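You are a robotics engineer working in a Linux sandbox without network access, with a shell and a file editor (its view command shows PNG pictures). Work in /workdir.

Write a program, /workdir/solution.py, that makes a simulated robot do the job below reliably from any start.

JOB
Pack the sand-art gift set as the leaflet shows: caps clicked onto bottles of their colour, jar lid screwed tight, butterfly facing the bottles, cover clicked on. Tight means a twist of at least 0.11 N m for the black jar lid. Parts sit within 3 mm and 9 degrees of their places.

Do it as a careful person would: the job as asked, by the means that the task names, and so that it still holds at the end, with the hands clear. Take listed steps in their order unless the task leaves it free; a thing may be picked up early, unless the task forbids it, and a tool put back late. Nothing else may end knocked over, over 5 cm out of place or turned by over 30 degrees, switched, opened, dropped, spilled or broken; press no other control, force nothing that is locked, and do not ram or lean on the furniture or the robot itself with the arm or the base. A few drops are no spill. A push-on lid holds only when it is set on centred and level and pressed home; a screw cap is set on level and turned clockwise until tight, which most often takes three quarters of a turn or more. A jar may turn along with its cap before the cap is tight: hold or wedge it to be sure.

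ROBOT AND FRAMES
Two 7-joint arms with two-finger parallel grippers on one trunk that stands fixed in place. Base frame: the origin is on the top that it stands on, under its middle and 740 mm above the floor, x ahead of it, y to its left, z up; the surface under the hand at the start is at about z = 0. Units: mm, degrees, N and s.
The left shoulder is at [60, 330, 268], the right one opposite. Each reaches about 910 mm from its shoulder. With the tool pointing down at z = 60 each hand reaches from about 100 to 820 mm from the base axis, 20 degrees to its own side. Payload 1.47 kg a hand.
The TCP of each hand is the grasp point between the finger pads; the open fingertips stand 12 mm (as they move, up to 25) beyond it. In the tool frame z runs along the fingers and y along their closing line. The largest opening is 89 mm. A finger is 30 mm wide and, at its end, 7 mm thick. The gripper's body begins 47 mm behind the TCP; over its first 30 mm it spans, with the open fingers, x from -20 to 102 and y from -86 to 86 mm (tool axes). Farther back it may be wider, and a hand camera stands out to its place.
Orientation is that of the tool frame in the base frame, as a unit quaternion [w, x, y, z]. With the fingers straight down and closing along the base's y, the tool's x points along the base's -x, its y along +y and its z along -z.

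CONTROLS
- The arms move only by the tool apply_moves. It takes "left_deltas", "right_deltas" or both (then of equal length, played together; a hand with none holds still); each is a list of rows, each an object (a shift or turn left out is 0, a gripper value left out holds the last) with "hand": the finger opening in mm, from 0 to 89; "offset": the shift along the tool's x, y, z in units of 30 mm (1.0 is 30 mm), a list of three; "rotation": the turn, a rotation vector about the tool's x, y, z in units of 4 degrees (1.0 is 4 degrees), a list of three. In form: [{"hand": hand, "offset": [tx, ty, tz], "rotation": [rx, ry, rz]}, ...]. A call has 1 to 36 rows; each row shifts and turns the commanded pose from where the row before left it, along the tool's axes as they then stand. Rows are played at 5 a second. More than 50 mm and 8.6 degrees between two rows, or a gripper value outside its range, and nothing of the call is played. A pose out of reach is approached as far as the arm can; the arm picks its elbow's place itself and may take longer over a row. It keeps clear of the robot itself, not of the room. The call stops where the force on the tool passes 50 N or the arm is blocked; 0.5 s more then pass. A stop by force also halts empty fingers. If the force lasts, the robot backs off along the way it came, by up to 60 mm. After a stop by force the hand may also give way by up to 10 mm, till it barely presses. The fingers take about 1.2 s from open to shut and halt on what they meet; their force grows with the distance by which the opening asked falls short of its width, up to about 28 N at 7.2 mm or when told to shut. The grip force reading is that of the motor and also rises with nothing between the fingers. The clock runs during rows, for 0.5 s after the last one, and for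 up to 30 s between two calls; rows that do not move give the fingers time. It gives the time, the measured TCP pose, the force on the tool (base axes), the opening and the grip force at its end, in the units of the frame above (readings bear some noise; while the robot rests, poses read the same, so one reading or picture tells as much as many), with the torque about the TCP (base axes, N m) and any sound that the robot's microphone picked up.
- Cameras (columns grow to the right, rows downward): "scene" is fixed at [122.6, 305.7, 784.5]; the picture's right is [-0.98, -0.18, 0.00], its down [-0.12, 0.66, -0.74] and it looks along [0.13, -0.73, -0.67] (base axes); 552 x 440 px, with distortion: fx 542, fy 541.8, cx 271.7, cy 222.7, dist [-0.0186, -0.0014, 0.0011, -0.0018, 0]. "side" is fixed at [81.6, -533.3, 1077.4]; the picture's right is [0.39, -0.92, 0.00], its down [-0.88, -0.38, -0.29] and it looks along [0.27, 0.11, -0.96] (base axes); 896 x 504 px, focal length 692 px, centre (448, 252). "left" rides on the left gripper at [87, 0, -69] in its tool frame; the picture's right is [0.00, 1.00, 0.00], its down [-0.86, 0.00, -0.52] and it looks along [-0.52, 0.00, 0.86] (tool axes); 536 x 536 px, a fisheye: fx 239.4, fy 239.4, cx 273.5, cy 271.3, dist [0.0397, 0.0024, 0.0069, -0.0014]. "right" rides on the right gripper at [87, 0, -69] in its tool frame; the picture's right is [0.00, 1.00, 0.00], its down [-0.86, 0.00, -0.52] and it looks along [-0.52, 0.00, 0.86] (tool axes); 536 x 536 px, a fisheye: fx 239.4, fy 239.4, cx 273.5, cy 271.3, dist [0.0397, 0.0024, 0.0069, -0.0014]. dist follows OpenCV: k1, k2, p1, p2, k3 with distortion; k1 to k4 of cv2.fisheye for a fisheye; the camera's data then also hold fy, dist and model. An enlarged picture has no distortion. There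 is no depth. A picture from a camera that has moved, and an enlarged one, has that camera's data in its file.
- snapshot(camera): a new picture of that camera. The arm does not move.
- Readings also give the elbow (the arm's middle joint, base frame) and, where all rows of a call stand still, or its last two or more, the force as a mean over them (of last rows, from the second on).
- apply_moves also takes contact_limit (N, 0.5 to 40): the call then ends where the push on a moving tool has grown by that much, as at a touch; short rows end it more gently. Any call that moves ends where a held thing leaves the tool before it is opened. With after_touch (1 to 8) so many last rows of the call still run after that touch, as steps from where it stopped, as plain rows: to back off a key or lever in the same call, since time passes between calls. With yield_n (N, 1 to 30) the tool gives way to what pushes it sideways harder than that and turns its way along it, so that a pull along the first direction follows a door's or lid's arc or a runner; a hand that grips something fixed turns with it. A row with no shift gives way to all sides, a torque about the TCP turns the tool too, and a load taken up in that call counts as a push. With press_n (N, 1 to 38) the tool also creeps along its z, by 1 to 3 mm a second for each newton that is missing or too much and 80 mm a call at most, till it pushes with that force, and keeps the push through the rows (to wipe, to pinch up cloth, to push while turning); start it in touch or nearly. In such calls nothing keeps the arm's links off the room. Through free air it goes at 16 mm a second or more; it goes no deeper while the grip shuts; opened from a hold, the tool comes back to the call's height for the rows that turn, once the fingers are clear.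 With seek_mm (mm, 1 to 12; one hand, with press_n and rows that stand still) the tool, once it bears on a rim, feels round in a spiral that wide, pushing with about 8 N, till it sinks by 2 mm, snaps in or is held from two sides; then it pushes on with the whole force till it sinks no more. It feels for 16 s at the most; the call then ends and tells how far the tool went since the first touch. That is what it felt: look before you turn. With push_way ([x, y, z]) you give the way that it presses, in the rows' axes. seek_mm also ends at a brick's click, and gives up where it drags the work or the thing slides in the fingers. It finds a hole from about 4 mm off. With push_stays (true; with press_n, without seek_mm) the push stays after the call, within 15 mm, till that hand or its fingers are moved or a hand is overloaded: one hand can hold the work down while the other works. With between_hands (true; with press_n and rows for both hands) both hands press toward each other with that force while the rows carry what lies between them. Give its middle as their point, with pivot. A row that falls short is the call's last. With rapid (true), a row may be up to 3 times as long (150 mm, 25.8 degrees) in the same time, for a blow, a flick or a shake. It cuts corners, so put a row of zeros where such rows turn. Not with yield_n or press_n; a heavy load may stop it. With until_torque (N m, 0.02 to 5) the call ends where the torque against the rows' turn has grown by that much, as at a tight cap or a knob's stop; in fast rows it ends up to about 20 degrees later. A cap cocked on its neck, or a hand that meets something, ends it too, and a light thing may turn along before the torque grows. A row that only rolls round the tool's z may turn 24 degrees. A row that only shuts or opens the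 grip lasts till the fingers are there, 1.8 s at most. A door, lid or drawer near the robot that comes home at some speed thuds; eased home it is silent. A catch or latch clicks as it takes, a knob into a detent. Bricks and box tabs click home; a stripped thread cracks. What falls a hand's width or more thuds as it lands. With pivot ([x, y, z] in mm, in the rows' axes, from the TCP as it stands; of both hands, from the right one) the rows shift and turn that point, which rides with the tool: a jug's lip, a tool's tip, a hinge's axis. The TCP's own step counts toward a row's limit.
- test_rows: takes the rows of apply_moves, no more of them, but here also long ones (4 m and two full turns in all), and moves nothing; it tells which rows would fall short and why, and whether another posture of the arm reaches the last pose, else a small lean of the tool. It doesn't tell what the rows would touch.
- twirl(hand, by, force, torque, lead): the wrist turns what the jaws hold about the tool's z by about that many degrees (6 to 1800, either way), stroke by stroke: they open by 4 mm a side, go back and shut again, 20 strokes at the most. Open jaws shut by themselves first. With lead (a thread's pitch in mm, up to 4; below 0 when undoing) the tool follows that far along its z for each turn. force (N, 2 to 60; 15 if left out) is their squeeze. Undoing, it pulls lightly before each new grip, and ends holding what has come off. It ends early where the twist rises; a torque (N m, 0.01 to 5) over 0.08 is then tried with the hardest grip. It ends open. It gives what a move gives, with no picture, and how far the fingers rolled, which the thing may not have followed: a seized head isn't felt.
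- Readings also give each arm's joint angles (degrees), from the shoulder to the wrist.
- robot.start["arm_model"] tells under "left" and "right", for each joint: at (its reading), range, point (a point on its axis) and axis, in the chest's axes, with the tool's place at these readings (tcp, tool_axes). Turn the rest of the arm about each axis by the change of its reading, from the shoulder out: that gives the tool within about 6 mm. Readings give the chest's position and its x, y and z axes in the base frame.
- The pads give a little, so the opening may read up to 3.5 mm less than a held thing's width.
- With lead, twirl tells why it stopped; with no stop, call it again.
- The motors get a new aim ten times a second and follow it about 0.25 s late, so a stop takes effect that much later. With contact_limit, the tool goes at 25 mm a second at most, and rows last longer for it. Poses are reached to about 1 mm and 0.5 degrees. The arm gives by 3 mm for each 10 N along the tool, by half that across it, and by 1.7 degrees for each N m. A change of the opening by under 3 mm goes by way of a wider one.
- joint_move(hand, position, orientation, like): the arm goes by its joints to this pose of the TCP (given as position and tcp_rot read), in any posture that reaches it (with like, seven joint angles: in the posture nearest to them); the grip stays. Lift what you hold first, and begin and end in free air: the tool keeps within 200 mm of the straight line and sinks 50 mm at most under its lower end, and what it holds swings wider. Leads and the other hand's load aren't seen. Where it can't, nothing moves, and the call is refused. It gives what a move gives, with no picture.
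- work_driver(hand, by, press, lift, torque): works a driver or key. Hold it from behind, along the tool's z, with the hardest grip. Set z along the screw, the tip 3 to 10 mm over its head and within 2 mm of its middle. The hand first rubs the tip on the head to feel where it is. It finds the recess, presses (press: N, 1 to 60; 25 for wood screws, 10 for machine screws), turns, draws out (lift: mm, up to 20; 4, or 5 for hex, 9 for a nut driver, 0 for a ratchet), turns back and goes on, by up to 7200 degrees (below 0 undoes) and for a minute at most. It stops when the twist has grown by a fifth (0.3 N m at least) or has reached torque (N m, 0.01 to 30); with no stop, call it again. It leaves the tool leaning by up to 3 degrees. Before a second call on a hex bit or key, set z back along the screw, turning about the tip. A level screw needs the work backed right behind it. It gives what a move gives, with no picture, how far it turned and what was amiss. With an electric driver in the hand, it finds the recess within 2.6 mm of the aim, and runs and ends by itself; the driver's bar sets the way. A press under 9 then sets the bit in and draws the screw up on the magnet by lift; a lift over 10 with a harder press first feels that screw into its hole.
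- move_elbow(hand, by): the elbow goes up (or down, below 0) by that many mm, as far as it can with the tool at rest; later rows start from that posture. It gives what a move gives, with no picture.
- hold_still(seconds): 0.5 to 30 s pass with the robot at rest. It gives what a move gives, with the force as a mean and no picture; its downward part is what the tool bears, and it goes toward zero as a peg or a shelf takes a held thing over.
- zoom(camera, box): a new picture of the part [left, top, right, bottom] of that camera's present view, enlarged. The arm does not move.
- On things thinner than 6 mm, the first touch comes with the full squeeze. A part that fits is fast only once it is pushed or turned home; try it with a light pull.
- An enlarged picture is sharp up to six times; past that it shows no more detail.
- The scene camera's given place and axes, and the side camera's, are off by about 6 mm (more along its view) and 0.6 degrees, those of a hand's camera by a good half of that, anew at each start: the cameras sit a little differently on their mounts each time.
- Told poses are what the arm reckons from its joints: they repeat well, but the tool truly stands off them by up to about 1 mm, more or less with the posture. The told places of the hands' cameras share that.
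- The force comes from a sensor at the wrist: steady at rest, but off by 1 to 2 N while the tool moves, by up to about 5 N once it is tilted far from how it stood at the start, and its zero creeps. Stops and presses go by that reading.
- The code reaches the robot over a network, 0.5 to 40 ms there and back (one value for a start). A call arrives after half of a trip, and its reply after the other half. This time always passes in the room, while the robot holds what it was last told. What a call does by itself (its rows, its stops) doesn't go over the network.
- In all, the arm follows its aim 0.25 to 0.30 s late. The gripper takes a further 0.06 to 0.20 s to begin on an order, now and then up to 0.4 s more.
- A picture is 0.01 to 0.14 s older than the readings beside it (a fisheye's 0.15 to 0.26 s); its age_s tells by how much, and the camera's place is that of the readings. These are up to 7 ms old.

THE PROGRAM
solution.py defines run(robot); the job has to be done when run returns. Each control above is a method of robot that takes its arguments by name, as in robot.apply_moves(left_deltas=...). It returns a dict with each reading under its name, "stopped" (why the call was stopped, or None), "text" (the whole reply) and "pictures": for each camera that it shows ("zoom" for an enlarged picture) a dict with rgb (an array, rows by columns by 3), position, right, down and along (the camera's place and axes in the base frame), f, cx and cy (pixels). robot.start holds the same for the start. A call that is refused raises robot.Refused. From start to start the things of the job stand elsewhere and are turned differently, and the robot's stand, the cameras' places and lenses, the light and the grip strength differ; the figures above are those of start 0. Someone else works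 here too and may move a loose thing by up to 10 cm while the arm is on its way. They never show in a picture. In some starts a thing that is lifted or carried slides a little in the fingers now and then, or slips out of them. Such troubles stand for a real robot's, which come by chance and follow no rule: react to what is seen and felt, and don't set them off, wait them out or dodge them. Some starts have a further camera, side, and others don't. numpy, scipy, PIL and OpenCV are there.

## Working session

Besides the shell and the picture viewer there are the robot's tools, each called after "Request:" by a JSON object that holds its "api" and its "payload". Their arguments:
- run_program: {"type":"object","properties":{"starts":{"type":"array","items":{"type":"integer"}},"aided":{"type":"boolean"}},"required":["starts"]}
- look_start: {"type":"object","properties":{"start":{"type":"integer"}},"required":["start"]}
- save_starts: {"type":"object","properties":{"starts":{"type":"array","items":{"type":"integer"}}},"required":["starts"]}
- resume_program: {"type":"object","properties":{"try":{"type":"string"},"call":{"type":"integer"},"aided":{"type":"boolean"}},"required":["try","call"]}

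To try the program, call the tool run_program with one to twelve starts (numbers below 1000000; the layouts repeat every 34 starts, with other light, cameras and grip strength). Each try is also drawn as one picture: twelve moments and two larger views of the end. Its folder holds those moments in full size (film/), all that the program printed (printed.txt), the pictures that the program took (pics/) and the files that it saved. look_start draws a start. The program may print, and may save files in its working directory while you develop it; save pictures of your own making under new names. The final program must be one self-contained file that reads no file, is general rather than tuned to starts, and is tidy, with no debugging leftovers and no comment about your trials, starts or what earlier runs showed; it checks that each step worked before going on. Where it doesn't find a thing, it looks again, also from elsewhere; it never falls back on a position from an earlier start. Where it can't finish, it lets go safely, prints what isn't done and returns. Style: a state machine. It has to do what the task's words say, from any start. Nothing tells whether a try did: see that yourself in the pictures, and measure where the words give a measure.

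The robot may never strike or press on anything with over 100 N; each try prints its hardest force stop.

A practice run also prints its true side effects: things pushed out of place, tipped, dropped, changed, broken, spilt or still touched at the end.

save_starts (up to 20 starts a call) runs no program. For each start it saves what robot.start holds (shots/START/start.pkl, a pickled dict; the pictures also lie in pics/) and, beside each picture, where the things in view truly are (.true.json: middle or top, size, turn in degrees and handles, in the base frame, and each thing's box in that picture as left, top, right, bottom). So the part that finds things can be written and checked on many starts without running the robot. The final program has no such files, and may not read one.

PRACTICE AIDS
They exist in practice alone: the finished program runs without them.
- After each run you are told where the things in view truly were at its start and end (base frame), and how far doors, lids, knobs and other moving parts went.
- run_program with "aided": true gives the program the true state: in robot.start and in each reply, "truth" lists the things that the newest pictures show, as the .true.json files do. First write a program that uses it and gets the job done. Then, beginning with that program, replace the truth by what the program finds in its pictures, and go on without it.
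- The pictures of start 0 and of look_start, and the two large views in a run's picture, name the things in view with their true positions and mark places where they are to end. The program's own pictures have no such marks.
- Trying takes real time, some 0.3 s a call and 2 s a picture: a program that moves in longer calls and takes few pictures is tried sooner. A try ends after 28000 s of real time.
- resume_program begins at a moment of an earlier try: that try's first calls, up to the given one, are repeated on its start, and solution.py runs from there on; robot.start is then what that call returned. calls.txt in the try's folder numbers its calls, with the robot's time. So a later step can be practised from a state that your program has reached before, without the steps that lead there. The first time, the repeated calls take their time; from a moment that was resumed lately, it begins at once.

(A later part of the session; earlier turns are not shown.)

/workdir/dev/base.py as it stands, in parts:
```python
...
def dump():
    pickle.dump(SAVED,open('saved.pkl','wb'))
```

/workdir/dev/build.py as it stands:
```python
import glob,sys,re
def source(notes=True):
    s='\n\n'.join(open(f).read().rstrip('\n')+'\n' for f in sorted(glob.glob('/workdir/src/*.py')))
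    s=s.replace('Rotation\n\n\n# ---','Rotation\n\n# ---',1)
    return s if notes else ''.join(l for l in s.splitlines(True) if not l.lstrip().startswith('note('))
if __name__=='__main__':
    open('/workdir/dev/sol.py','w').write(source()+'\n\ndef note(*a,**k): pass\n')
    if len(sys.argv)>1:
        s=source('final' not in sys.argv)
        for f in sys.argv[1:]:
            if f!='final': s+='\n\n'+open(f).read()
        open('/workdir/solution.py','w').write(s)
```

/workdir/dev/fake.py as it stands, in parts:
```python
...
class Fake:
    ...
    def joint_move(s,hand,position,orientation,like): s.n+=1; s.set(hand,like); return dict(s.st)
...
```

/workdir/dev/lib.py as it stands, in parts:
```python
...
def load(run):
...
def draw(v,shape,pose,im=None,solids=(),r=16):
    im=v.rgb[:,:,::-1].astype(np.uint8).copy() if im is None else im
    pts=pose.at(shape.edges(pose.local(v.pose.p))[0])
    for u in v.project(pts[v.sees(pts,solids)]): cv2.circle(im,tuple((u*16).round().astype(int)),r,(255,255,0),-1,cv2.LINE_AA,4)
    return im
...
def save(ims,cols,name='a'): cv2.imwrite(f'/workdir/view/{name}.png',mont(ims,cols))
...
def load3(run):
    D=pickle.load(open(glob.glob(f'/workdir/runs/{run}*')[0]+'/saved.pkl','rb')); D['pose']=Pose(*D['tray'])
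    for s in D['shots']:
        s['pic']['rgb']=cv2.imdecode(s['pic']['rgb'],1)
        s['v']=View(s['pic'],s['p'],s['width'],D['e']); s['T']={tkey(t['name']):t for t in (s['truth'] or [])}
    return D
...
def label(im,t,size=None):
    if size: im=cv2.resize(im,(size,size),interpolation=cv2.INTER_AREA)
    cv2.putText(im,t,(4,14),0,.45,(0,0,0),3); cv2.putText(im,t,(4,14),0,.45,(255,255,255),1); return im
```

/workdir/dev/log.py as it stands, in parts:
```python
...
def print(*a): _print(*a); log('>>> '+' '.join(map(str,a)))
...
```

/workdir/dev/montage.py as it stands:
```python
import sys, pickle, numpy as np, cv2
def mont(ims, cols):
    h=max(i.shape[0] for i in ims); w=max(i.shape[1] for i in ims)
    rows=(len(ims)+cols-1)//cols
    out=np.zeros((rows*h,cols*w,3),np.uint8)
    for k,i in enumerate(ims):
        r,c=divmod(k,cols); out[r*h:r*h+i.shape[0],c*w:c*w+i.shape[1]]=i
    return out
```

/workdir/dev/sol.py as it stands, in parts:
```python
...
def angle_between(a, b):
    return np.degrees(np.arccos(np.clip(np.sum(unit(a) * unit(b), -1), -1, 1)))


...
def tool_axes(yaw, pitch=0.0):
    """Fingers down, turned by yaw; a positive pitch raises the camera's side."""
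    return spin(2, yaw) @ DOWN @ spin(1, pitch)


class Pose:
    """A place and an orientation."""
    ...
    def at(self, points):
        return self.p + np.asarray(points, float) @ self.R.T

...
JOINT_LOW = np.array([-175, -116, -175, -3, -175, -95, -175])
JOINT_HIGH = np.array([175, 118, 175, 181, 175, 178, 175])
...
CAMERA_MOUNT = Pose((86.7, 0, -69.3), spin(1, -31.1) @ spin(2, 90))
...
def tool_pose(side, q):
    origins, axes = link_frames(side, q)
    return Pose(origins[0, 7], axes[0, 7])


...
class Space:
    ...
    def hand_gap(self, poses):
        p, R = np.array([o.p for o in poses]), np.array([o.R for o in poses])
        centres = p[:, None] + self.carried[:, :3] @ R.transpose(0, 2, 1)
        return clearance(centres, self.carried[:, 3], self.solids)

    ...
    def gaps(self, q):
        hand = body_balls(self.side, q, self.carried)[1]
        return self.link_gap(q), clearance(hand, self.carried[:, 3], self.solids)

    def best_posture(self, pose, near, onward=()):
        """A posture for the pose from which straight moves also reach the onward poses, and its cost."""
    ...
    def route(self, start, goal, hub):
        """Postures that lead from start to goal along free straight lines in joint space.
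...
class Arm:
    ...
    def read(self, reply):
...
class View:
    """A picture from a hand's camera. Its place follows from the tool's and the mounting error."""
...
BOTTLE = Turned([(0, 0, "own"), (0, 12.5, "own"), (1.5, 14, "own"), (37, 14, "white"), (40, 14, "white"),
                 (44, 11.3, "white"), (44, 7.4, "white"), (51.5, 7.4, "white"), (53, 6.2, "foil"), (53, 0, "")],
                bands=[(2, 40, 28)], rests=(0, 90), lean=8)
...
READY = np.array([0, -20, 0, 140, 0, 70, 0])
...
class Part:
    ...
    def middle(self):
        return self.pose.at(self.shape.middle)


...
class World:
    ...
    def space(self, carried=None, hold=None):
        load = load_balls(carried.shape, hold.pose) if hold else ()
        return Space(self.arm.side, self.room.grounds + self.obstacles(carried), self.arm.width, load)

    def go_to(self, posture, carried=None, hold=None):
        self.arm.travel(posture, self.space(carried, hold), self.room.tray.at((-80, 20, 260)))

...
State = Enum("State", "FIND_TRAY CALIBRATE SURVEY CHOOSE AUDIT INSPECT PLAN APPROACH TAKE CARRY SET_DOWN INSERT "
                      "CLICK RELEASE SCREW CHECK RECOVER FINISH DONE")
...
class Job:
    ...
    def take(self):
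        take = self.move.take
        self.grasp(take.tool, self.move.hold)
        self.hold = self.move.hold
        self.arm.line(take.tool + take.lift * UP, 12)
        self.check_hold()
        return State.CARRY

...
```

```bash
cd /workdir && cat > dev/ck.py <<'EOF'
"""load a Job checkpoint offline"""
from lib import *
import io,sol,time
class In(pickle.Unpickler):
    def persistent_load(s,n):
        if n=='SPY': return s.robot
        return s.view if n=='view' else State[n[6:]] if n.startswith('state ') else getattr(sol,n)
_D={}
def saved(run):
    if run not in _D: _D[run]=pickle.load(open(glob.glob(f'/workdir/runs/{run}*')[0]+'/saved.pkl','rb'))
    return _D[run]
def job(run,n,robot=None):
    D=saved(run); u=In(io.BytesIO(D['ck'][n])); u.view=View(*D['lens']); u.robot=robot
    return u.load()
EOF
cd dev && python3 build.py && cat > q1.py <<'EOF'
from ck import *
J=job('029_start102',150); print(J.state,J.arm.q,J.move.take and J.move.take.posture,J.move.put.posture)
J0=job('029_start102',149); print(J0.state,J0.arm.q,J0.move.take.posture,J0.move.put.posture)
W=J0.world; sp=W.space(J0.part,J0.hold); r=sp.route(J0.arm.q,J0.move.put.posture,W.room.tray.at((-80,20,260))); print(r)
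for q in [J0.arm.q,*r]: P=tool_pose('right',q); print(P.p,P.axis)
for run,n in(('029_start105',None),('029_start106',100),('029_start112',70)):
    D=saved(run); 
    if n is None: n=[k for k in D['ck'] if job(run,k).state is State.APPROACH or job(run,k).state is State.RECOVER][0]
    J=job(run,n); print(run,n,J.state,J.arm.q,J.move.take.posture,J.move.put.posture,J.move.take.part.p-J.world.room.tray.p, J.move.take.tool.p, J.move.take.tool.axis)
EOF
python3 q1.py
```

```text
State.FINISH [ 46.7  -9.6 -36.2 153.   98.1 -52.2 -45.4] None [-21.67  25.39 -20.6  110.14 -17.69  77.33 -34.  ]
State.CARRY [ 14.2  27.6 -31.9 151.2  37.8 -37.1  10.7] [ 13.46  27.31 -30.86 151.27  38.6  -37.3   10.  ] [-17.21  16.94  -5.61 115.37  24.57  82.57  26.  ]
[[ 46.22  -9.61 -35.79 153.03  98.24 -52.28 -45.58]
 [  6.2  -20.7  -26.01 146.96  -6.04  46.21  50.72]
 [-17.21  16.94  -5.61 115.37  24.57  82.57  26.  ]]
[ 450.74 -618.02   81.55] [ 0.39 -0.66 -0.64]
[ 393.48 -505.47  210.65] [ 0.39 -0.66 -0.64]
[ 414.26 -445.71  172.58] [ 0.12  0.04 -0.99]
[ 443.77 -388.02  127.13] [-0.32  0.56 -0.77]
029_start105 56 State.APPROACH [ 48.  -20.5  18.2 154.4  -2.8  72.6 -37.1] [111.66 -23.78   9.64 178.42 -42.62  63.32 154.  ] [ -6.69  21.03  23.74 115.28  28.46  68.56  46.  ] [-235.3   -12.28   14.  ] [ 130.96 -174.44   29.08] [ 0.77 -0.02 -0.64]
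029_start106 100 State.APPROACH [  -2.8  -39.6   10.8  176.2  -29.3   64.9 -121.1] [ -50.71  -18.92  -99.95  175.61   27.73   61.02 -162.  ] [  8.49   5.11   4.36 128.51  19.33  58.82  46.  ] [-232.52 -258.72   13.94] [ 136.92 -465.59   26.6 ] [ 0.93 -0.11 -0.34]
029_start112 70 State.RECOVER [  17.6   26.4  -35.9  117.4   12.4   39.3 -115.5] [  21.38   27.61  -39.91  117.35   15.88   39.77 -118.  ] [ 61.06  13.41  22.82 130.1   -8.44  37.8  -30.  ] [ 114.81 -300.59   14.06] [ 556.79 -499.39   29.49] [ 0.   -0.13 -0.99]
```

```bash
cd /workdir && cat > dev/e14.py <<'EOF'
RESUME=('029_start102',150)
def PROBE(J):
    arm=J.arm; a=arm.q.copy(); b=np.array([6.2,-20.7,-26.01,146.96,-6.04,46.21,50.72])
    def jm(q):
        P=tool_pose('right',q)
        try:
            r=J.robot.joint_move(hand='right',position=P.p.tolist(),like=q.tolist(),orientation=np.roll(Rotation.from_matrix(P.R).as_quat(),1).tolist()); arm.read(r); return True
        except J.robot.Refused: return False
    for t in (0.1,0.2,0.3,0.4,0.45,0.5,0.55,0.6,0.7,0.8,1):
        q=a+(b-a)*t; ok=jm(q); P=tool_pose('right',q)
        print(t,ok,q.round(),P.p.round(),(arm.q-q).round(1) if ok else '')
        if ok: print('  back',jm(a))
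EOF
python3 dev/build.py dev/log.py dev/e14.py; cd dev; cat > q2.py <<'EOF'
from ck import *
J=job('029_start102',150); a=J.arm.q; b=np.array([6.2,-20.7,-26.01,146.96,-6.04,46.21,50.72])
sp=J.world.space(J.part,J.hold)
for t in np.linspace(0,1,11):
    q=a+(b-a)*t; P=tool_pose('right',q); print(round(t,1),P.p,P.axis,sp.gaps(q[None]))
print(J.world.room.tray.p)
EOF
python3 q2.py
```

```text
0.0 [ 394.52 -504.79  210.41] [ 0.39 -0.66 -0.64] (array([35.]), array([45.]))
0.1 [ 444.49 -496.11  211.86] [ 0.54 -0.54 -0.65] (array([35.]), array([45.]))
0.2 [ 485.89 -480.77  216.59] [ 0.65 -0.4  -0.65] (array([35.]), array([45.]))
0.3 [ 516.52 -461.05  221.89] [ 0.72 -0.25 -0.65] (array([35.]), array([45.]))
0.4 [ 535.14 -439.85  225.18] [ 0.74 -0.11 -0.67] (array([35.]), array([45.]))
0.5 [ 541.36 -420.39  224.53] [ 0.71  0.01 -0.7 ] (array([35.]), array([44.77]))
0.6 [ 535.59 -405.98  219.02] [ 0.65  0.1  -0.76] (array([35.]), array([45.]))
0.7 [ 518.72 -399.59  208.95] [ 0.55  0.15 -0.82] (array([35.]), array([45.]))
0.8 [ 491.98 -403.51  195.92] [ 0.43  0.16 -0.89] (array([35.]), array([45.]))
0.9 [ 456.72 -418.95  182.65] [ 0.28  0.12 -0.95] (array([35.]), array([45.]))
1.0 [ 414.27 -445.74  172.62] [ 0.12  0.04 -0.99] (array([35.]), array([45.]))
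[ 416.22 -412.96   -0.25]
```

Request:
{"api": "resume_program", "payload": {"try": "029_start102", "call": 150, "aided": true}}

```text
start 102: the program ran to its end; ended at 213 s after 14 calls; force stops 0; side effects: gift yellow is still touched; picture: runs/030_start102/film.png
truly, at the start (base frame, mm): red sand bottle middle [307.0, -698.0, 39.0], turned -164.0 degrees; yellow sand bottle middle [569.0, -690.0, 14.0], turned -97.0 degrees; green sand bottle middle [306.0, -376.0, 39.0], turned -150.0 degrees; blue sand bottle middle [240.0, -337.0, 39.0], turned 35.0 degrees; pink sand bottle middle [208.0, -686.0, 39.0], turned -4.0 degrees; glitter jar middle [369.0, -585.0, 33.0], turned -106.0 degrees; orange funnel middle [176.0, -535.0, 22.0], turned -72.0 degrees; stick tube middle [229.0, -112.0, 46.0], turned 115.0 degrees; teal brush middle [271.0, -425.0, 47.0], turned -90.0 degrees; butterfly card pack middle [271.0, -155.0, 51.0], turned -90.0 degrees; red nozzle cap middle [300.0, -581.0, 25.0], turned -47.0 degrees; yellow nozzle cap middle [452.0, -719.0, 25.0], turned -42.0 degrees; green nozzle cap middle [445.0, -547.0, 25.0], turned -18.0 degrees; blue nozzle cap middle [162.0, -421.0, 13.0], turned 27.0 degrees; pink nozzle cap middle [286.0, -489.0, 25.0], turned -115.0 degrees; black jar lid middle [379.0, -693.0, 18.0], turned 24.0 degrees
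truly, at the end (base frame, mm): red sand bottle middle [436.0, -337.0, 45.0], turned 167.0 degrees; yellow sand bottle middle [405.0, -524.0, 195.0], turned 30.0 degrees; green sand bottle middle [306.0, -376.0, 39.0], turned -150.0 degrees; blue sand bottle middle [240.0, -337.0, 39.0], turned 35.0 degrees; pink sand bottle middle [208.0, -686.0, 39.0], turned -4.0 degrees; glitter jar middle [369.0, -585.0, 33.0], turned -105.0 degrees; orange funnel middle [176.0, -535.0, 22.0], turned -72.0 degrees; stick tube middle [229.0, -112.0, 46.0], turned 115.0 degrees; teal brush middle [271.0, -425.0, 47.0], turned -90.0 degrees; butterfly card pack middle [271.0, -155.0, 51.0], turned -90.0 degrees; red nozzle cap middle [300.0, -581.0, 25.0], turned -47.0 degrees; yellow nozzle cap middle [452.0, -719.0, 25.0], turned -41.0 degrees; green nozzle cap middle [445.0, -547.0, 25.0], turned -18.0 degrees; blue nozzle cap middle [162.0, -421.0, 13.0], turned 27.0 degrees; pink nozzle cap middle [286.0, -489.0, 25.0], turned -115.0 degrees; black jar lid middle [379.0, -693.0, 18.0], turned 24.0 degrees
0.1 True [ 43. -11. -35. 152.  88. -42. -36.] [ 444. -496.  212.] [ 2.   0.  -2.  -0.1  0.  -0.4 -0.1]
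  back True
0.2 True [ 39. -12. -34. 152.  77. -33. -26.] [ 486. -481.  217.] [-3.2  0.6  3.1 -0.1  0.   0.6  0.2]
  back True
0.3 True [ 35. -13. -33. 151.  67. -23. -17.] [ 517. -461.  222.] [-2.9  0.2  2.4  0.  -0.5  0.9  0.7]
  back True
0.4 False [ 31. -14. -32. 151.  56. -13.  -7.] [ 535. -440.  225.] 
0.45 False [ 28. -15. -32. 150.  51.  -8.  -2.] [ 540. -430.  225.] 
0.5 False [ 26. -15. -31. 150.  46.  -3.   3.] [ 541. -420.  225.] 
0.55 False [ 24. -16. -31. 150.  41.   2.   7.] [ 540. -412.  222.] 
0.6 False [ 22. -16. -30. 149.  36.   7.  12.] [ 536. -406.  219.] 
0.7 False [ 18. -17. -29. 149.  25.  17.  22.] [ 519. -400.  209.] 
0.8 False [ 14. -18. -28. 148.  15.  27.  31.] [ 492. -404.  196.] 
1 False [  6. -21. -26. 147.  -6.  46.  51.] [ 414. -446.  173.]
```

```bash
cd /workdir && cat > dev/e14.py <<'EOF'
RESUME=('029_start102',135)
def PROBE(J):
    arm=J.arm
    def jm(q):
        P=tool_pose('right',q)
        try:
            r=J.robot.joint_move(hand='right',position=P.p.tolist(),like=q.tolist(),orientation=np.roll(Rotation.from_matrix(P.R).as_quat(),1).tolist()); arm.read(r); return True
        except J.robot.Refused: return False
    sp=J.world.space()
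    home=sp.best_posture(Pose((420,-440,260),tool_axes(0,0)),READY)[0]; J.world.go_to(home)
    for pitch in (0,-40,40):
      for z in (160,225,300):
        for x in (500,530,560,590):
            P=Pose((x,-440,z),tool_axes(0,pitch)); q=sp.best_posture(P,home)[0]
            if q is None or sp.hand_gap([P])[0]<10: continue
            ok=jm(q); print(pitch,z,x,ok,q.round(),P.axis,sp.hand_gap([P]).round())
            if ok: jm(home)
    a=np.array([46.7,-9.6,-36.2,153.,98.1,-52.2,-45.4]); b=np.array([6.2,-20.7,-26.01,146.96,-6.04,46.21,50.72])
    for t in (1,0.9,0.8,0.7,0.6,0.5,0.4,0.3,0): 
        q=a+(b-a)*t; print(t,jm(q))
EOF
python3 dev/build.py dev/log.py dev/e14.py
```

```text
(no output)
```

Request:
{"api": "resume_program", "payload": {"try": "029_start102", "call": 135, "aided": true}}

```text
start 102: the program ran to its end; ended at 302 s after 65 calls; force stops 0; side effects: none; picture: runs/031_start102/film.png
truly, at the start (base frame, mm): red sand bottle middle [307.0, -698.0, 39.0], turned -164.0 degrees; yellow sand bottle middle [569.0, -690.0, 14.0], turned -97.0 degrees; green sand bottle middle [306.0, -376.0, 39.0], turned -150.0 degrees; blue sand bottle middle [240.0, -337.0, 39.0], turned 35.0 degrees; pink sand bottle middle [208.0, -686.0, 39.0], turned -4.0 degrees; glitter jar middle [369.0, -585.0, 33.0], turned -106.0 degrees; orange funnel middle [176.0, -535.0, 22.0], turned -72.0 degrees; stick tube middle [229.0, -112.0, 46.0], turned 115.0 degrees; teal brush middle [271.0, -425.0, 47.0], turned -90.0 degrees; butterfly card pack middle [271.0, -155.0, 51.0], turned -90.0 degrees; red nozzle cap middle [300.0, -581.0, 25.0], turned -47.0 degrees; yellow nozzle cap middle [452.0, -719.0, 25.0], turned -42.0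 degrees; green nozzle cap middle [445.0, -547.0, 25.0], turned -18.0 degrees; blue nozzle cap middle [162.0, -421.0, 13.0], turned 27.0 degrees; pink nozzle cap middle [286.0, -489.0, 25.0], turned -115.0 degrees; black jar lid middle [379.0, -693.0, 18.0], turned 24.0 degrees
truly, at the end (base frame, mm): red sand bottle middle [436.0, -337.0, 45.0], turned 167.0 degrees; yellow sand bottle middle [461.0, -637.0, 26.0], turned 30.0 degrees; green sand bottle middle [306.0, -376.0, 39.0], turned -150.0 degrees; blue sand bottle middle [240.0, -337.0, 39.0], turned 35.0 degrees; pink sand bottle middle [208.0, -686.0, 39.0], turned -4.0 degrees; glitter jar middle [369.0, -585.0, 33.0], turned -105.0 degrees; orange funnel middle [176.0, -535.0, 22.0], turned -72.0 degrees; stick tube middle [229.0, -112.0, 46.0], turned 115.0 degrees; teal brush middle [271.0, -425.0, 47.0], turned -90.0 degrees; butterfly card pack middle [271.0, -155.0, 51.0], turned -90.0 degrees; red nozzle cap middle [300.0, -581.0, 25.0], turned -47.0 degrees; yellow nozzle cap middle [452.0, -719.0, 25.0], turned -41.0 degrees; green nozzle cap middle [445.0, -547.0, 25.0], turned -18.0 degrees; blue nozzle cap middle [162.0, -421.0, 13.0], turned 27.0 degrees; pink nozzle cap middle [286.0, -489.0, 25.0], turned -115.0 degrees; black jar lid middle [379.0, -693.0, 18.0], turned 24.0 degrees
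0 160 500 True [-15.   2.   1. 127.  -0.  52. 166.] [ 0.  0. -1.] [45.]
0 160 530 True [-39.   8.  27. 120.  -4.  53. 170.] [ 0.  0. -1.] [45.]
0 160 560 True [-25.  12.  13. 114.  -3.  54. 170.] [ 0.  0. -1.] [29.]
0 225 500 True [-13.  -3.  -1. 121.  -0.  62. 166.] [ 0.  0. -1.] [45.]
0 225 530 True [  6.   3. -20. 114.   1.  63. 166.] [ 0.  0. -1.] [45.]
0 225 560 True [-31.   9.  20. 107.  -3.  64. 170.] [ 0.  0. -1.] [45.]
0 225 590 True [-20.  14.   9. 100.  -2.  66. 170.] [ 0.  0. -1.] [35.]
0 300 500 True [-14.  -5.  -0. 111.  -0.  74. 166.] [ 0.  0. -1.] [45.]
0 300 530 True [ 44.   1. -58. 104.   1.  75. 166.] [ 0.  0. -1.] [45.]
0 300 560 True [-37.   7.  27.  97.  -3.  76. 170.] [ 0.  0. -1.] [45.]
0 300 590 True [-22.  13.  11.  90.  -3.  78. 170.] [ 0.  0. -1.] [45.]
-40 160 500 True [ 42. -17. -54. 158.  30.  -8. 134.] [ 0.64  0.   -0.77] [45.]
-40 160 530 True [ 60. -14. -70. 153.  26.  -8. 138.] [ 0.64  0.   -0.77] [45.]
-40 160 560 True [-100.   12.   82.  148.  -11.   -8.  170.] [ 0.64  0.   -0.77] [26.]
-40 225 500 True [  3. -22. -17. 155.  25.   7. 142.] [ 0.64  0.   -0.77] [45.]
-40 225 530 True [ 10. -16. -21. 150.  26.   6. 142.] [ 0.64  0.   -0.77] [45.]
-40 225 560 True [ 19. -10. -29. 144.  27.   6. 142.] [ 0.64  0.   -0.77] [45.]
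-40 225 590 True [-21.  -3.  12. 137.  44.   9. 130.] [ 0.64  0.   -0.77] [32.]
-40 300 500 True [-13. -28.  -2. 148.  23.  23. 146.] [ 0.64  0.   -0.77] [45.]
-40 300 530 True [-13. -22.  -1. 143.  24.  22. 146.] [ 0.64  0.   -0.77] [45.]
-40 300 560 True [-15. -16.   1. 138.  26.  21. 146.] [ 0.64  0.   -0.77] [45.]
-40 300 590 True [-19. -10.   7. 133.  27.  20. 146.] [ 0.64  0.   -0.77] [45.]
40 160 500 True [  8.  37. -25.  82.   3. 103. 162.] [-0.64  0.   -0.77] [29.]
40 225 500 True [  6.  34. -23.  75.   1. 112. 162.] [-0.64  0.   -0.77] [45.]
40 225 530 True [  3.  42. -22.  62.   3. 117. 162.] [-0.64  0.   -0.77] [36.]
40 300 500 True [  8.  35. -30.  62.   3. 124. 158.] [-0.64  0.   -0.77] [45.]
40 300 530 True [  3.  46. -28.  43.   6. 132. 158.] [-0.64  0.   -0.77] [45.]
1 True
0.9 True
0.8 True
0.7 True
0.6 True
0.5 True
0.4 True
0.3 True
0 True
```

```bash
cd /workdir/dev; cat > q2.py <<'EOF'
from ck import *
J=job('029_start102',150); a=J.arm.q; b=np.array([6.2,-20.7,-26.01,146.96,-6.04,46.21,50.72])
sp=J.world.space(J.part,J.hold)
for t in np.linspace(0,1,11):
    q=a+(b-a)*t; P=tool_pose('right',q); B=P@J.hold.pose; print(round(t,1),P.p,P.axis,'bottle',B.axis,round(B.tilt),B.at(BOTTLE.middle), 'cam',(P@CAMERA_MOUNT).p)
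print(J.world.room.tray.p)
J=job('029_start102',149); a=J.arm.q; b=J.move.put.posture
for t in np.linspace(0,1,11):
    q=a+(b-a)*t; P=tool_pose('right',q); B=P@J.hold.pose; print(round(t,1),P.p,P.axis,'bottle',B.axis,round(B.tilt),sp.gaps(q[None]))
EOF
python3 q2.py
```

```text
0.0 [ 394.52 -504.79  210.41] [ 0.39 -0.66 -0.64] bottle [-0.51  0.86 -0.  ] 90 [ 406.15 -524.52  195.39] cam [ 395.52 -507.    321.38]
0.1 [ 444.49 -496.11  211.86] [ 0.54 -0.54 -0.65] bottle [-0.58  0.82  0.02] 89 [ 459.99 -512.74  196.57] cam [ 429.18 -513.33  320.43]
0.2 [ 485.89 -480.77  216.59] [ 0.65 -0.4  -0.65] bottle [-0.65  0.76  0.07] 86 [ 504.32 -493.82  201.09] cam [ 461.26 -514.32  319.49]
0.3 [ 516.52 -461.05  221.89] [ 0.72 -0.25 -0.65] bottle [-0.72  0.69  0.12] 83 [ 536.82 -470.32  205.99] cam [ 489.59 -510.36  317.61]
0.4 [ 535.14 -439.85  225.18] [ 0.74 -0.11 -0.67] bottle [-0.77  0.61  0.2 ] 78 [ 556.15 -445.43  208.51] cam [ 511.89 -502.75  313.62]
0.5 [ 541.36 -420.39  224.53] [ 0.71  0.01 -0.7 ] bottle [-0.8   0.53  0.29] 73 [ 561.95 -422.73  206.6 ] cam [ 526.08 -493.72  306.44]
0.6 [ 535.59 -405.98  219.02] [ 0.65  0.1  -0.76] bottle [-0.79  0.46  0.4 ] 66 [ 554.64 -405.85  199.34] cam [ 530.53 -486.24  295.52]
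0.7 [ 518.72 -399.59  208.95] [ 0.55  0.15 -0.82] bottle [-0.74  0.43  0.51] 59 [ 535.27 -398.06  187.18] cam [ 524.29 -483.58  281.3 ]
0.8 [ 491.98 -403.51  195.92] [ 0.43  0.16 -0.89] bottle [-0.66  0.42  0.62] 51 [ 505.18 -401.82  171.97] cam [ 507.07 -488.64  265.52]
0.9 [ 456.72 -418.95  182.65] [ 0.28  0.12 -0.95] bottle [-0.53  0.47  0.71] 45 [ 465.86 -418.38  156.83] cam [ 479.25 -503.29  251.2 ]
1.0 [ 414.27 -445.74  172.62] [ 0.12  0.04 -0.99] bottle [-0.36  0.55  0.75] 41 [ 418.83 -447.44  145.66] cam [ 441.84 -527.67  242.23]
[ 416.22 -412.96   -0.25]
0.0 [ 450.74 -618.02   81.55] [ 0.39 -0.66 -0.64] bottle [-0.5   0.86 -0.  ] 90 (array([35.]), array([40.54]))
0.1 [ 463.37 -602.91   50.08] [ 0.34 -0.54 -0.77] bottle [-0.48  0.86  0.18] 80 (array([35.]), array([1.87]))
0.2 [ 474.48 -581.64   26.07] [ 0.3  -0.4  -0.87] bottle [-0.46  0.82  0.35] 70 (array([35.]), array([-18.49]))
0.3 [ 483.43 -555.95   10.41] [ 0.24 -0.26 -0.94] bottle [-0.43  0.75  0.5 ] 60 (array([35.]), array([-37.5]))
0.4 [ 489.57 -527.65    3.52] [ 0.19 -0.1  -0.98] bottle [-0.4   0.66  0.64] 50 (array([35.]), array([-48.72]))
0.5 [ 492.28 -498.51    5.4 ] [ 0.12  0.04 -0.99] bottle [-0.36  0.55  0.75] 41 (array([35.]), array([-50.]))
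0.6 [ 491.09 -470.14   15.72] [ 0.04  0.18 -0.98] bottle [-0.31  0.44  0.85] 32 (array([35.]), array([-41.72]))
0.7 [ 485.66 -443.94   33.86] [-0.04  0.3  -0.95] bottle [-0.25  0.32  0.92] 24 (array([35.]), array([-24.57]))
0.8 [ 475.87 -421.03   59.04] [-0.13  0.41 -0.9 ] bottle [-0.17  0.2   0.96] 15 (array([35.]), array([-24.03]))
0.9 [ 461.81 -402.22   90.41] [-0.22  0.49 -0.84] bottle [-0.09  0.09  0.99] 8 (array([35.]), array([-1.25]))
1.0 [ 443.77 -388.02  127.13] [-0.32  0.56 -0.77] bottle [0. 0. 1.] 0 (array([35.]), array([19.24]))
```

```bash
cd /workdir && cat > dev/e14.py <<'EOF'
RESUME=('029_start102',150)
def PROBE(J):
    arm=J.arm; rng=np.random.default_rng(1); out=[]
    def jm(q):
        P=tool_pose('right',q)
        try:
            r=J.robot.joint_move(hand='right',position=P.p.tolist(),like=q.tolist(),orientation=np.roll(Rotation.from_matrix(P.R).as_quat(),1).tolist()); arm.read(r); return True
        except J.robot.Refused: return False
    sp=J.world.space(J.part,J.hold); c=np.array([20,-10,-25,145,35,10,0.])
    while len(out)<160:
        a=arm.q.copy(); b=a+0.4*(c-a)+rng.normal(size=7)*[15,12,15,12,35,30,40]
        if np.any(b<JOINT_LOW+5) or np.any(b>JOINT_HIGH-5): continue
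        l,h=sp.gaps(np.linspace(a,b,30))
        if l.min()<5 or h.min()<30: continue
        ok=jm(b); out.append((a,b,ok,arm.q.copy(),arm.width))
    pickle.dump(out,open('walk.pkl','wb')); print(sum(o[2] for o in out),arm.width)
EOF
python3 dev/build.py dev/log.py dev/e14.py
```

```text
(no output)
```

Request:
{"api": "resume_program", "payload": {"try": "029_start102", "call": 150, "aided": true}}

```text
start 102: the program ran to its end; ended at 501 s after 160 calls; force stops 0; side effects: gift yellow is still touched; picture: runs/032_start102/film.png
truly, at the start (base frame, mm): red sand bottle middle [307.0, -698.0, 39.0], turned -164.0 degrees; yellow sand bottle middle [569.0, -690.0, 14.0], turned -97.0 degrees; green sand bottle middle [306.0, -376.0, 39.0], turned -150.0 degrees; blue sand bottle middle [240.0, -337.0, 39.0], turned 35.0 degrees; pink sand bottle middle [208.0, -686.0, 39.0], turned -4.0 degrees; glitter jar middle [369.0, -585.0, 33.0], turned -106.0 degrees; orange funnel middle [176.0, -535.0, 22.0], turned -72.0 degrees; stick tube middle [229.0, -112.0, 46.0], turned 115.0 degrees; teal brush middle [271.0, -425.0, 47.0], turned -90.0 degrees; butterfly card pack middle [271.0, -155.0, 51.0], turned -90.0 degrees; red nozzle cap middle [300.0, -581.0, 25.0], turned -47.0 degrees; yellow nozzle cap middle [452.0, -719.0, 25.0], turned -42.0 degrees; green nozzle cap middle [445.0, -547.0, 25.0], turned -18.0 degrees; blue nozzle cap middle [162.0, -421.0, 13.0], turned 27.0 degrees; pink nozzle cap middle [286.0, -489.0, 25.0], turned -115.0 degrees; black jar lid middle [379.0, -693.0, 18.0], turned 24.0 degrees
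truly, at the end (base frame, mm): red sand bottle middle [436.0, -337.0, 45.0], turned 167.0 degrees; yellow sand bottle middle [515.0, -497.0, 161.0], turned 104.0 degrees; green sand bottle middle [306.0, -376.0, 39.0], turned -150.0 degrees; blue sand bottle middle [240.0, -337.0, 39.0], turned 35.0 degrees; pink sand bottle middle [208.0, -686.0, 39.0], turned -4.0 degrees; glitter jar middle [369.0, -585.0, 33.0], turned -105.0 degrees; orange funnel middle [176.0, -535.0, 22.0], turned -72.0 degrees; stick tube middle [229.0, -112.0, 46.0], turned 115.0 degrees; teal brush middle [271.0, -425.0, 47.0], turned -90.0 degrees; butterfly card pack middle [271.0, -155.0, 51.0], turned -90.0 degrees; red nozzle cap middle [300.0, -581.0, 25.0], turned -47.0 degrees; yellow nozzle cap middle [452.0, -719.0, 25.0], turned -41.0 degrees; green nozzle cap middle [445.0, -547.0, 25.0], turned -18.0 degrees; blue nozzle cap middle [162.0, -421.0, 13.0], turned 27.0 degrees; pink nozzle cap middle [286.0, -489.0, 25.0], turned -115.0 degrees; black jar lid middle [379.0, -693.0, 18.0], turned 24.0 degrees
143 27.2
```

```bash
cd /workdir/dev; cat > q3.py <<'EOF'
from ck import *
J=job('029_start102',150); out=pickle.load(open(glob.glob('/workdir/runs/032*')[0]+'/walk.pkl','rb'))
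sp=J.world.space(J.part,J.hold)
rows=[]
for a,b,ok,q,w in out:
    Q=np.linspace(a,b,21); P=[tool_pose('right',x) for x in Q]; B=[p@J.hold.pose for p in P]
    m=np.array([x.at(BOTTLE.middle) for x in B]); t=np.array([x.tilt for x in B]); z=np.array([p.p[2] for p in P]); ax=np.array([p.axis for p in P])
    up=np.array([p.R[2] for p in P])
    rows.append((ok,f"{int(ok)} xmax {m[:,0].max():.0f} zmin {m[:,2].min():.0f} sink {min(z[0],z[-1])-z.min():.0f} tilt {t[0]:.0f} {t[-1]:.0f} [{t.min():.0f} {t.max():.0f}] q6 {a[5]:.0f} {b[5]:.0f} q5 {a[4]:.0f} {b[4]:.0f} up {angle_between(up[0],up[-1]):.0f} {angle_between(up[0],up).max():.0f} end {m[-1].round()} miss {np.abs(q-b).max() if ok else 0:.0f}"))
for ok,s in rows:
    if not ok: print(s)
print()
for ok,s in rows[:60]:
    if ok: print(s)
EOF
python3 q3.py
```

```text
0 xmax 653 zmin 398 sink 18 tilt 85 95 [84 95] q6 23 -17 q5 149 99 up 53 53 end [ 605. -442.  415.] miss 0
0 xmax 624 zmin 352 sink 12 tilt 71 38 [38 71] q6 9 -39 q5 129 98 up 42 42 end [ 428. -649.  399.] miss 0
0 xmax 585 zmin 165 sink 0 tilt 60 74 [60 74] q6 -9 14 q5 74 17 up 15 15 end [ 585. -526.  382.] miss 0
0 xmax 597 zmin 314 sink 0 tilt 93 36 [36 93] q6 5 -41 q5 66 123 up 67 67 end [ 422. -598.  314.] miss 0
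0 xmax 614 zmin 117 sink 0 tilt 62 107 [62 107] q6 10 -29 q5 21 -43 up 82 82 end [568.  69. 455.] miss 0
0 xmax 576 zmin 127 sink 0 tilt 128 12 [12 128] q6 -60 -44 q5 21 81 up 135 135 end [ 294. -643.  127.] miss 0
0 xmax 572 zmin 477 sink 7 tilt 111 135 [111 135] q6 5 -56 q5 -65 -27 up 29 29 end [472. -20. 493.] miss 0
0 xmax 639 zmin 121 sink 8 tilt 48 13 [9 48] q6 -9 74 q5 -41 -47 up 61 61 end [ 163. -644.  132.] miss 0
0 xmax 674 zmin 340 sink 0 tilt 126 59 [59 126] q6 -33 11 q5 5 89 up 73 73 end [ 577. -126.  340.] miss 0
0 xmax 481 zmin 220 sink 0 tilt 58 102 [58 102] q6 38 -21 q5 -26 -62 up 73 73 end [298. 159. 386.] miss 0
0 xmax 598 zmin 298 sink 0 tilt 80 31 [31 80] q6 54 -19 q5 -19 90 up 90 91 end [ 541. -440.  298.] miss 0
0 xmax 548 zmin 152 sink 0 tilt 29 33 [29 33] q6 34 -10 q5 78 119 up 12 12 end [ 515. -335.  152.] miss 0
0 xmax 642 zmin 356 sink 22 tilt 49 67 [48 67] q6 43 -7 q5 79 51 up 28 28 end [ 635. -577.  395.] miss 0
0 xmax 673 zmin 320 sink 16 tilt 49 72 [48 72] q6 43 -6 q5 79 41 up 42 42 end [ 673. -278.  340.] miss 0
0 xmax 604 zmin 332 sink 0 tilt 49 67 [49 67] q6 43 -52 q5 79 86 up 32 32 end [ 440. -627.  332.] miss 0
0 xmax 637 zmin 248 sink 80 tilt 106 68 [52 106] q6 -8 85 q5 62 127 up 162 162 end [ 539. -162.  346.] miss 0
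0 xmax 637 zmin 133 sink 0 tilt 106 50 [50 106] q6 -8 -6 q5 62 88 up 68 68 end [ 532. -393.  133.] miss 0

1 xmax 469 zmin 195 sink 0 tilt 90 94 [90 94] q6 -52 -49 q5 98 92 up 9 9 end [ 469. -470.  214.] miss 4
1 xmax 619 zmin 213 sink 0 tilt 94 104 [94 104] q6 -50 -34 q5 92 42 up 10 10 end [ 619. -456.  271.] miss 10
1 xmax 619 zmin 272 sink 0 tilt 104 119 [104 119] q6 -34 -53 q5 42 43 up 19 19 end [ 506. -655.  361.] miss 4
1 xmax 520 zmin 361 sink 0 tilt 119 107 [107 119] q6 -52 -43 q5 42 41 up 49 49 end [ 520. -630.  386.] miss 0
1 xmax 568 zmin 115 sink 0 tilt 107 71 [71 107] q6 -43 5 q5 40 21 up 57 57 end [ 514. -393.  115.] miss 1
1 xmax 533 zmin 115 sink 0 tilt 71 71 [70 71] q6 5 15 q5 21 28 up 2 2 end [ 533. -406.  131.] miss 2
1 xmax 533 zmin 129 sink 1 tilt 71 83 [68 83] q6 15 90 q5 30 54 up 39 39 end [ 508. -275.  253.] miss 4
1 xmax 507 zmin 158 sink 0 tilt 83 56 [56 83] q6 89 73 q5 53 34 up 26 26 end [ 428. -537.  158.] miss 1
1 xmax 436 zmin 147 sink 9 tilt 56 43 [43 56] q6 73 48 q5 33 1 up 34 34 end [ 436. -616.  157.] miss 2
1 xmax 499 zmin 144 sink 5 tilt 44 52 [44 52] q6 48 1 q5 1 -6 up 30 30 end [ 499. -633.  152.] miss 7
1 xmax 500 zmin 141 sink 0 tilt 51 45 [45 51] q6 1 10 q5 -6 10 up 7 7 end [ 483. -598.  141.] miss 0
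1 xmax 483 zmin 107 sink 0 tilt 45 73 [45 74] q6 10 25 q5 10 66 up 69 69 end [ 471. -447.  107.] miss 2
1 xmax 553 zmin 107 sink 0 tilt 73 127 [73 127] q6 26 80 q5 67 118 up 68 68 end [528. -64. 457.] miss 3
1 xmax 654 zmin 457 sink 0 tilt 127 85 [85 127] q6 80 23 q5 118 150 up 47 47 end [ 653. -259.  463.] miss 3
1 xmax 653 zmin 369 sink 0 tilt 85 71 [71 85] q6 23 8 q5 149 130 up 19 19 end [ 624. -365.  369.] miss 3
1 xmax 624 zmin 368 sink 0 tilt 71 86 [71 86] q6 9 -1 q5 129 103 up 16 16 end [ 564. -441.  493.] miss 1
1 xmax 582 zmin 493 sink 0 tilt 86 103 [86 103] q6 -1 6 q5 102 45 up 31 31 end [ 580. -280.  560.] miss 0
1 xmax 580 zmin 559 sink 0 tilt 103 117 [103 125] q6 5 8 q5 45 5 up 98 98 end [ 537. -263.  744.] miss 1
1 xmax 582 zmin 600 sink 0 tilt 117 46 [46 117] q6 8 19 q5 4 -6 up 91 91 end [ 582. -158.  600.] miss 1
1 xmax 582 zmin 600 sink 0 tilt 46 135 [46 135] q6 19 -38 q5 -6 9 up 105 105 end [477. -25. 632.] miss 133
1 xmax 489 zmin 433 sink 0 tilt 135 104 [104 135] q6 28 34 q5 142 67 up 49 49 end [486. -93. 433.] miss 1
1 xmax 528 zmin 433 sink 0 tilt 104 101 [101 112] q6 33 28 q5 67 89 up 86 86 end [ 524. -318.  613.] miss 1
1 xmax 570 zmin 286 sink 0 tilt 101 60 [60 101] q6 28 12 q5 90 130 up 42 42 end [ 547. -451.  286.] miss 3
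1 xmax 566 zmin 286 sink 0 tilt 60 71 [60 72] q6 13 55 q5 129 81 up 11 12 end [ 524. -324.  316.] miss 1
1 xmax 570 zmin 315 sink 0 tilt 71 104 [71 104] q6 55 35 q5 82 112 up 34 34 end [ 551. -470.  620.] miss 2
1 xmax 554 zmin 556 sink 2 tilt 104 113 [104 113] q6 36 20 q5 112 49 up 71 71 end [ 523. -633.  557.] miss 1
1 xmax 593 zmin 167 sink 0 tilt 113 55 [55 113] q6 20 35 q5 48 -4 up 66 66 end [ 539. -373.  167.] miss 1
1 xmax 567 zmin 165 sink 0 tilt 55 73 [55 74] q6 34 14 q5 -3 43 up 58 58 end [ 562. -267.  341.] miss 1
1 xmax 570 zmin 165 sink 0 tilt 73 60 [60 73] q6 14 -9 q5 42 74 up 14 14 end [ 450. -588.  165.] miss 1
1 xmax 597 zmin 165 sink 0 tilt 60 93 [60 93] q6 -9 5 q5 74 65 up 35 35 end [ 597. -573.  381.] miss 1
1 xmax 652 zmin 318 sink 0 tilt 93 47 [47 97] q6 5 30 q5 66 -26 up 98 98 end [ 614. -176.  318.] miss 1
1 xmax 614 zmin 221 sink 0 tilt 47 40 [40 47] q6 30 49 q5 -26 -27 up 14 14 end [ 468. -257.  221.] miss 0
1 xmax 502 zmin 162 sink 0 tilt 40 60 [40 61] q6 49 23 q5 -27 9 up 48 48 end [ 502. -278.  162.] miss 0
1 xmax 589 zmin 162 sink 0 tilt 60 106 [60 106] q6 23 -16 q5 9 -19 up 62 62 end [ 587. -218.  388.] miss 1
1 xmax 598 zmin 159 sink 0 tilt 106 83 [83 106] q6 -16 -20 q5 -20 3 up 23 23 end [570. -58. 159.] miss 2
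1 xmax 570 zmin 100 sink 0 tilt 83 76 [76 83] q6 -20 -15 q5 2 16 up 12 12 end [531. -78. 100.] miss 9
1 xmax 533 zmin 100 sink 0 tilt 76 62 [62 76] q6 -15 10 q5 26 21 up 36 36 end [530. -69. 117.] miss 3
1 xmax 531 zmin 117 sink 0 tilt 62 45 [45 62] q6 10 7 q5 21 53 up 44 44 end [502.  77. 251.] miss 1
1 xmax 521 zmin 251 sink 0 tilt 45 95 [45 95] q6 7 -8 q5 52 6 up 75 75 end [508. -34. 296.] miss 2
1 xmax 604 zmin 296 sink 0 tilt 95 89 [89 97] q6 -8 8 q5 8 14 up 54 54 end [ 591. -453.  492.] miss 1
1 xmax 608 zmin 432 sink 0 tilt 89 105 [89 113] q6 9 -18 q5 15 53 up 98 98 end [ 587. -629.  432.] miss 1
1 xmax 631 zmin 432 sink 0 tilt 105 125 [105 125] q6 -18 -32 q5 52 -10 up 20 20 end [ 618. -304.  536.] miss 1
1 xmax 620 zmin 180 sink 0 tilt 125 74 [74 125] q6 -32 -25 q5 -10 7 up 51 51 end [478. -93. 180.] miss 3
1 xmax 589 zmin 180 sink 0 tilt 74 86 [74 86] q6 -25 20 q5 6 -2 up 40 40 end [ 561. -510.  330.] miss 0
1 xmax 568 zmin 329 sink 0 tilt 86 133 [86 133] q6 20 -27 q5 -2 -7 up 52 52 end [ 487. -666.  601.] miss 1
1 xmax 545 zmin 447 sink 0 tilt 133 145 [133 145] q6 -28 -77 q5 -8 7 up 25 25 end [ 539. -524.  447.] miss 0
1 xmax 594 zmin 342 sink 0 tilt 146 100 [100 146] q6 -78 -16 q5 6 -0 up 50 50 end [ 586. -392.  342.] miss 3
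1 xmax 598 zmin 343 sink 0 tilt 100 64 [64 105] q6 -16 2 q5 -3 64 up 119 119 end [ 594. -299.  446.] miss 1
1 xmax 600 zmin 447 sink 0 tilt 64 88 [64 88] q6 3 37 q5 65 15 up 45 45 end [ 575. -274.  638.] miss 1
1 xmax 587 zmin 639 sink 0 tilt 88 148 [88 148] q6 37 -25 q5 16 -24 up 93 93 end [479. -77. 812.] miss 2
1 xmax 487 zmin 736 sink 0 tilt 148 109 [109 149] q6 -25 36 q5 -22 59 up 79 79 end [334.   3. 736.] miss 1
1 xmax 559 zmin 452 sink 0 tilt 109 52 [52 109] q6 36 41 q5 59 49 up 64 64 end [ 559. -330.  452.] miss 0
1 xmax 575 zmin 453 sink 0 tilt 52 111 [52 111] q6 41 10 q5 49 12 up 100 100 end [523. -31. 557.] miss 1
1 xmax 523 zmin 369 sink 0 tilt 111 99 [99 111] q6 10 -7 q5 12 31 up 27 27 end [473. 116. 369.] miss 2
1 xmax 557 zmin 215 sink 0 tilt 99 63 [63 99] q6 -7 -6 q5 29 -30 up 46 46 end [557. -96. 215.] miss 2
```

```bash
cd /workdir && sed -n 262,276p runs/029_start115/log.txt | cut -c1-200; sed -n 203,214p runs/029_start114/log.txt | cut -c1-200; grep -h '  gone' runs/029*/log.txt runs/028*/log.txt | grep -o -E "'[a-z ]+': -[0-9.]+" | sort | uniq -c | sort -k3 | head -40
```

```text
  in hand err[-0.6 -0.6  0.1] tilt 90/90 unmoved=0.71 share=0.70 x=[ 0.18  0.48  0.11 -1.17 -0.03]
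[445 p90 t512 cpu59] SET_DOWN jar
[448 p90 t517 cpu59] RELEASE jar
[450 p90 t519 cpu59] CHOOSE jar
[450 p90 t519 cpu59] INSPECT jar
  inspect err[-0.7  0.3  0.1] tilt 91/90 edges=0.83 paint=0.87
  settled err[-0.7  0.3  0.1] tilt 90/90 
[457 p92 t528 cpu60] PLAN jar
  plan move=c77 h2 w38 p50 t40/50 r12/19 lift40/60 open48 stage0[ -60. -210.   12.] doubtful=None
[457 p92 t528 cpu63] APPROACH jar
  refit err[-0.7  0.2 -0. ] tilt 90/90 edges=0.83 paint=0.16 shift=[-0.07 -0.13 -0.09]
  gone shares={'lid': -0.56, 'funnel': 0.77, 'brush': 0.42}
>>> APPROACH, jar: the lid is no longer there
[463 p94 t536 cpu63] RECOVER jar
[464 p94 t539 cpu63] SURVEY jar
  inspect err[-0.2 -0.1  0.1] tilt 0/0 edges=0.99 paint=0.94
  settled err[-0.3 -0.1  0. ] tilt 0/0 
[359 p77 t448 cpu62] PLAN yellow cap
  plan move=c44 h15 w22 p0 t0/0 r14/9 lift40/40 open32 seat doubtful=None
[359 p77 t448 cpu62] APPROACH yellow cap
  refit err[-0.6 -0.   0. ] tilt 0/0 edges=0.99 paint=0.88 shift=[-0.36  0.1   0.01]
  gone shares={'funnel': 0.92, 'tube': 0.28, 'brush': 0.88, 'card': -0.79}
>>> APPROACH, yellow cap: the card is no longer there
[364 p79 t453 cpu63] RECOVER yellow cap
[365 p79 t456 cpu63] SURVEY yellow cap
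    yellow cap [-105.   78.   25.] err[ 0.2 -1.4 -0.1] tilt 0/0
    green cap [-238. -110.   15.] err[2.6 0.4 4.5] tilt 17/90
      1 'lid': -0.46
      1 'lid': -0.51
      1 'lid': -0.56
      1 'card': -0.79
      1 'green bottle': -0.0
      1 'yellow bottle': -0.01
      1 'green bottle': -0.02
      1 'green bottle': -0.04
      1 'yellow bottle': -0.04
      2 'yellow bottle': -0.06
      1 'yellow bottle': -0.08
      1 'yellow bottle': -0.09
      1 'yellow bottle': -0.17
```

```bash
cd /workdir/dev && python3 build.py && cat > q4.py <<'EOF'
from ck import *
ims=[]
for run,n,nm in(('029_start115',463,'lid'),('029_start114',364,'card')):
    D=load3(run); J=job(run,n); p=[x for x in J.parts if x.name==nm][0]
    s=[s for s in D['shots'] if s['n']<=n][-1]; v=s['v']
    im=draw(v,p.shape,p.pose,r=6); ims.append(label(im,f'{run} {nm} {p.middle.round()} {s["T"].get(nm,{}).get("centre")}'))
    print(p.middle,p.pose.R.round(2),s['T'].get(nm))
save(ims,2)
EOF
python3 q4.py
```

```text
[ 264.29 -549.45   18.21] [[-0.99  0.13  0.  ]
 [ 0.13  0.99 -0.  ]
 [-0.    0.   -1.  ]] {'name': 'black jar lid', 'centre': [264.0, -550.0, 18.0], 'size': [40.0, 40.0, 12.0], 'yaw': 82.0, 'tilt': 0, 'foot_top_z': [12.0, 24.0]}
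[269.72 -53.79  50.92] [[-1. -0.  0.]
 [ 0. -1.  0.]
 [ 0.  0.  1.]] {'name': 'butterfly card pack', 'centre': [271.0, -55.0, 51.0], 'size': [118.0, 12.0, 77.0], 'yaw': -90.0, 'tilt': 0, 'foot_top_z': [12.0, 89.0]}
```

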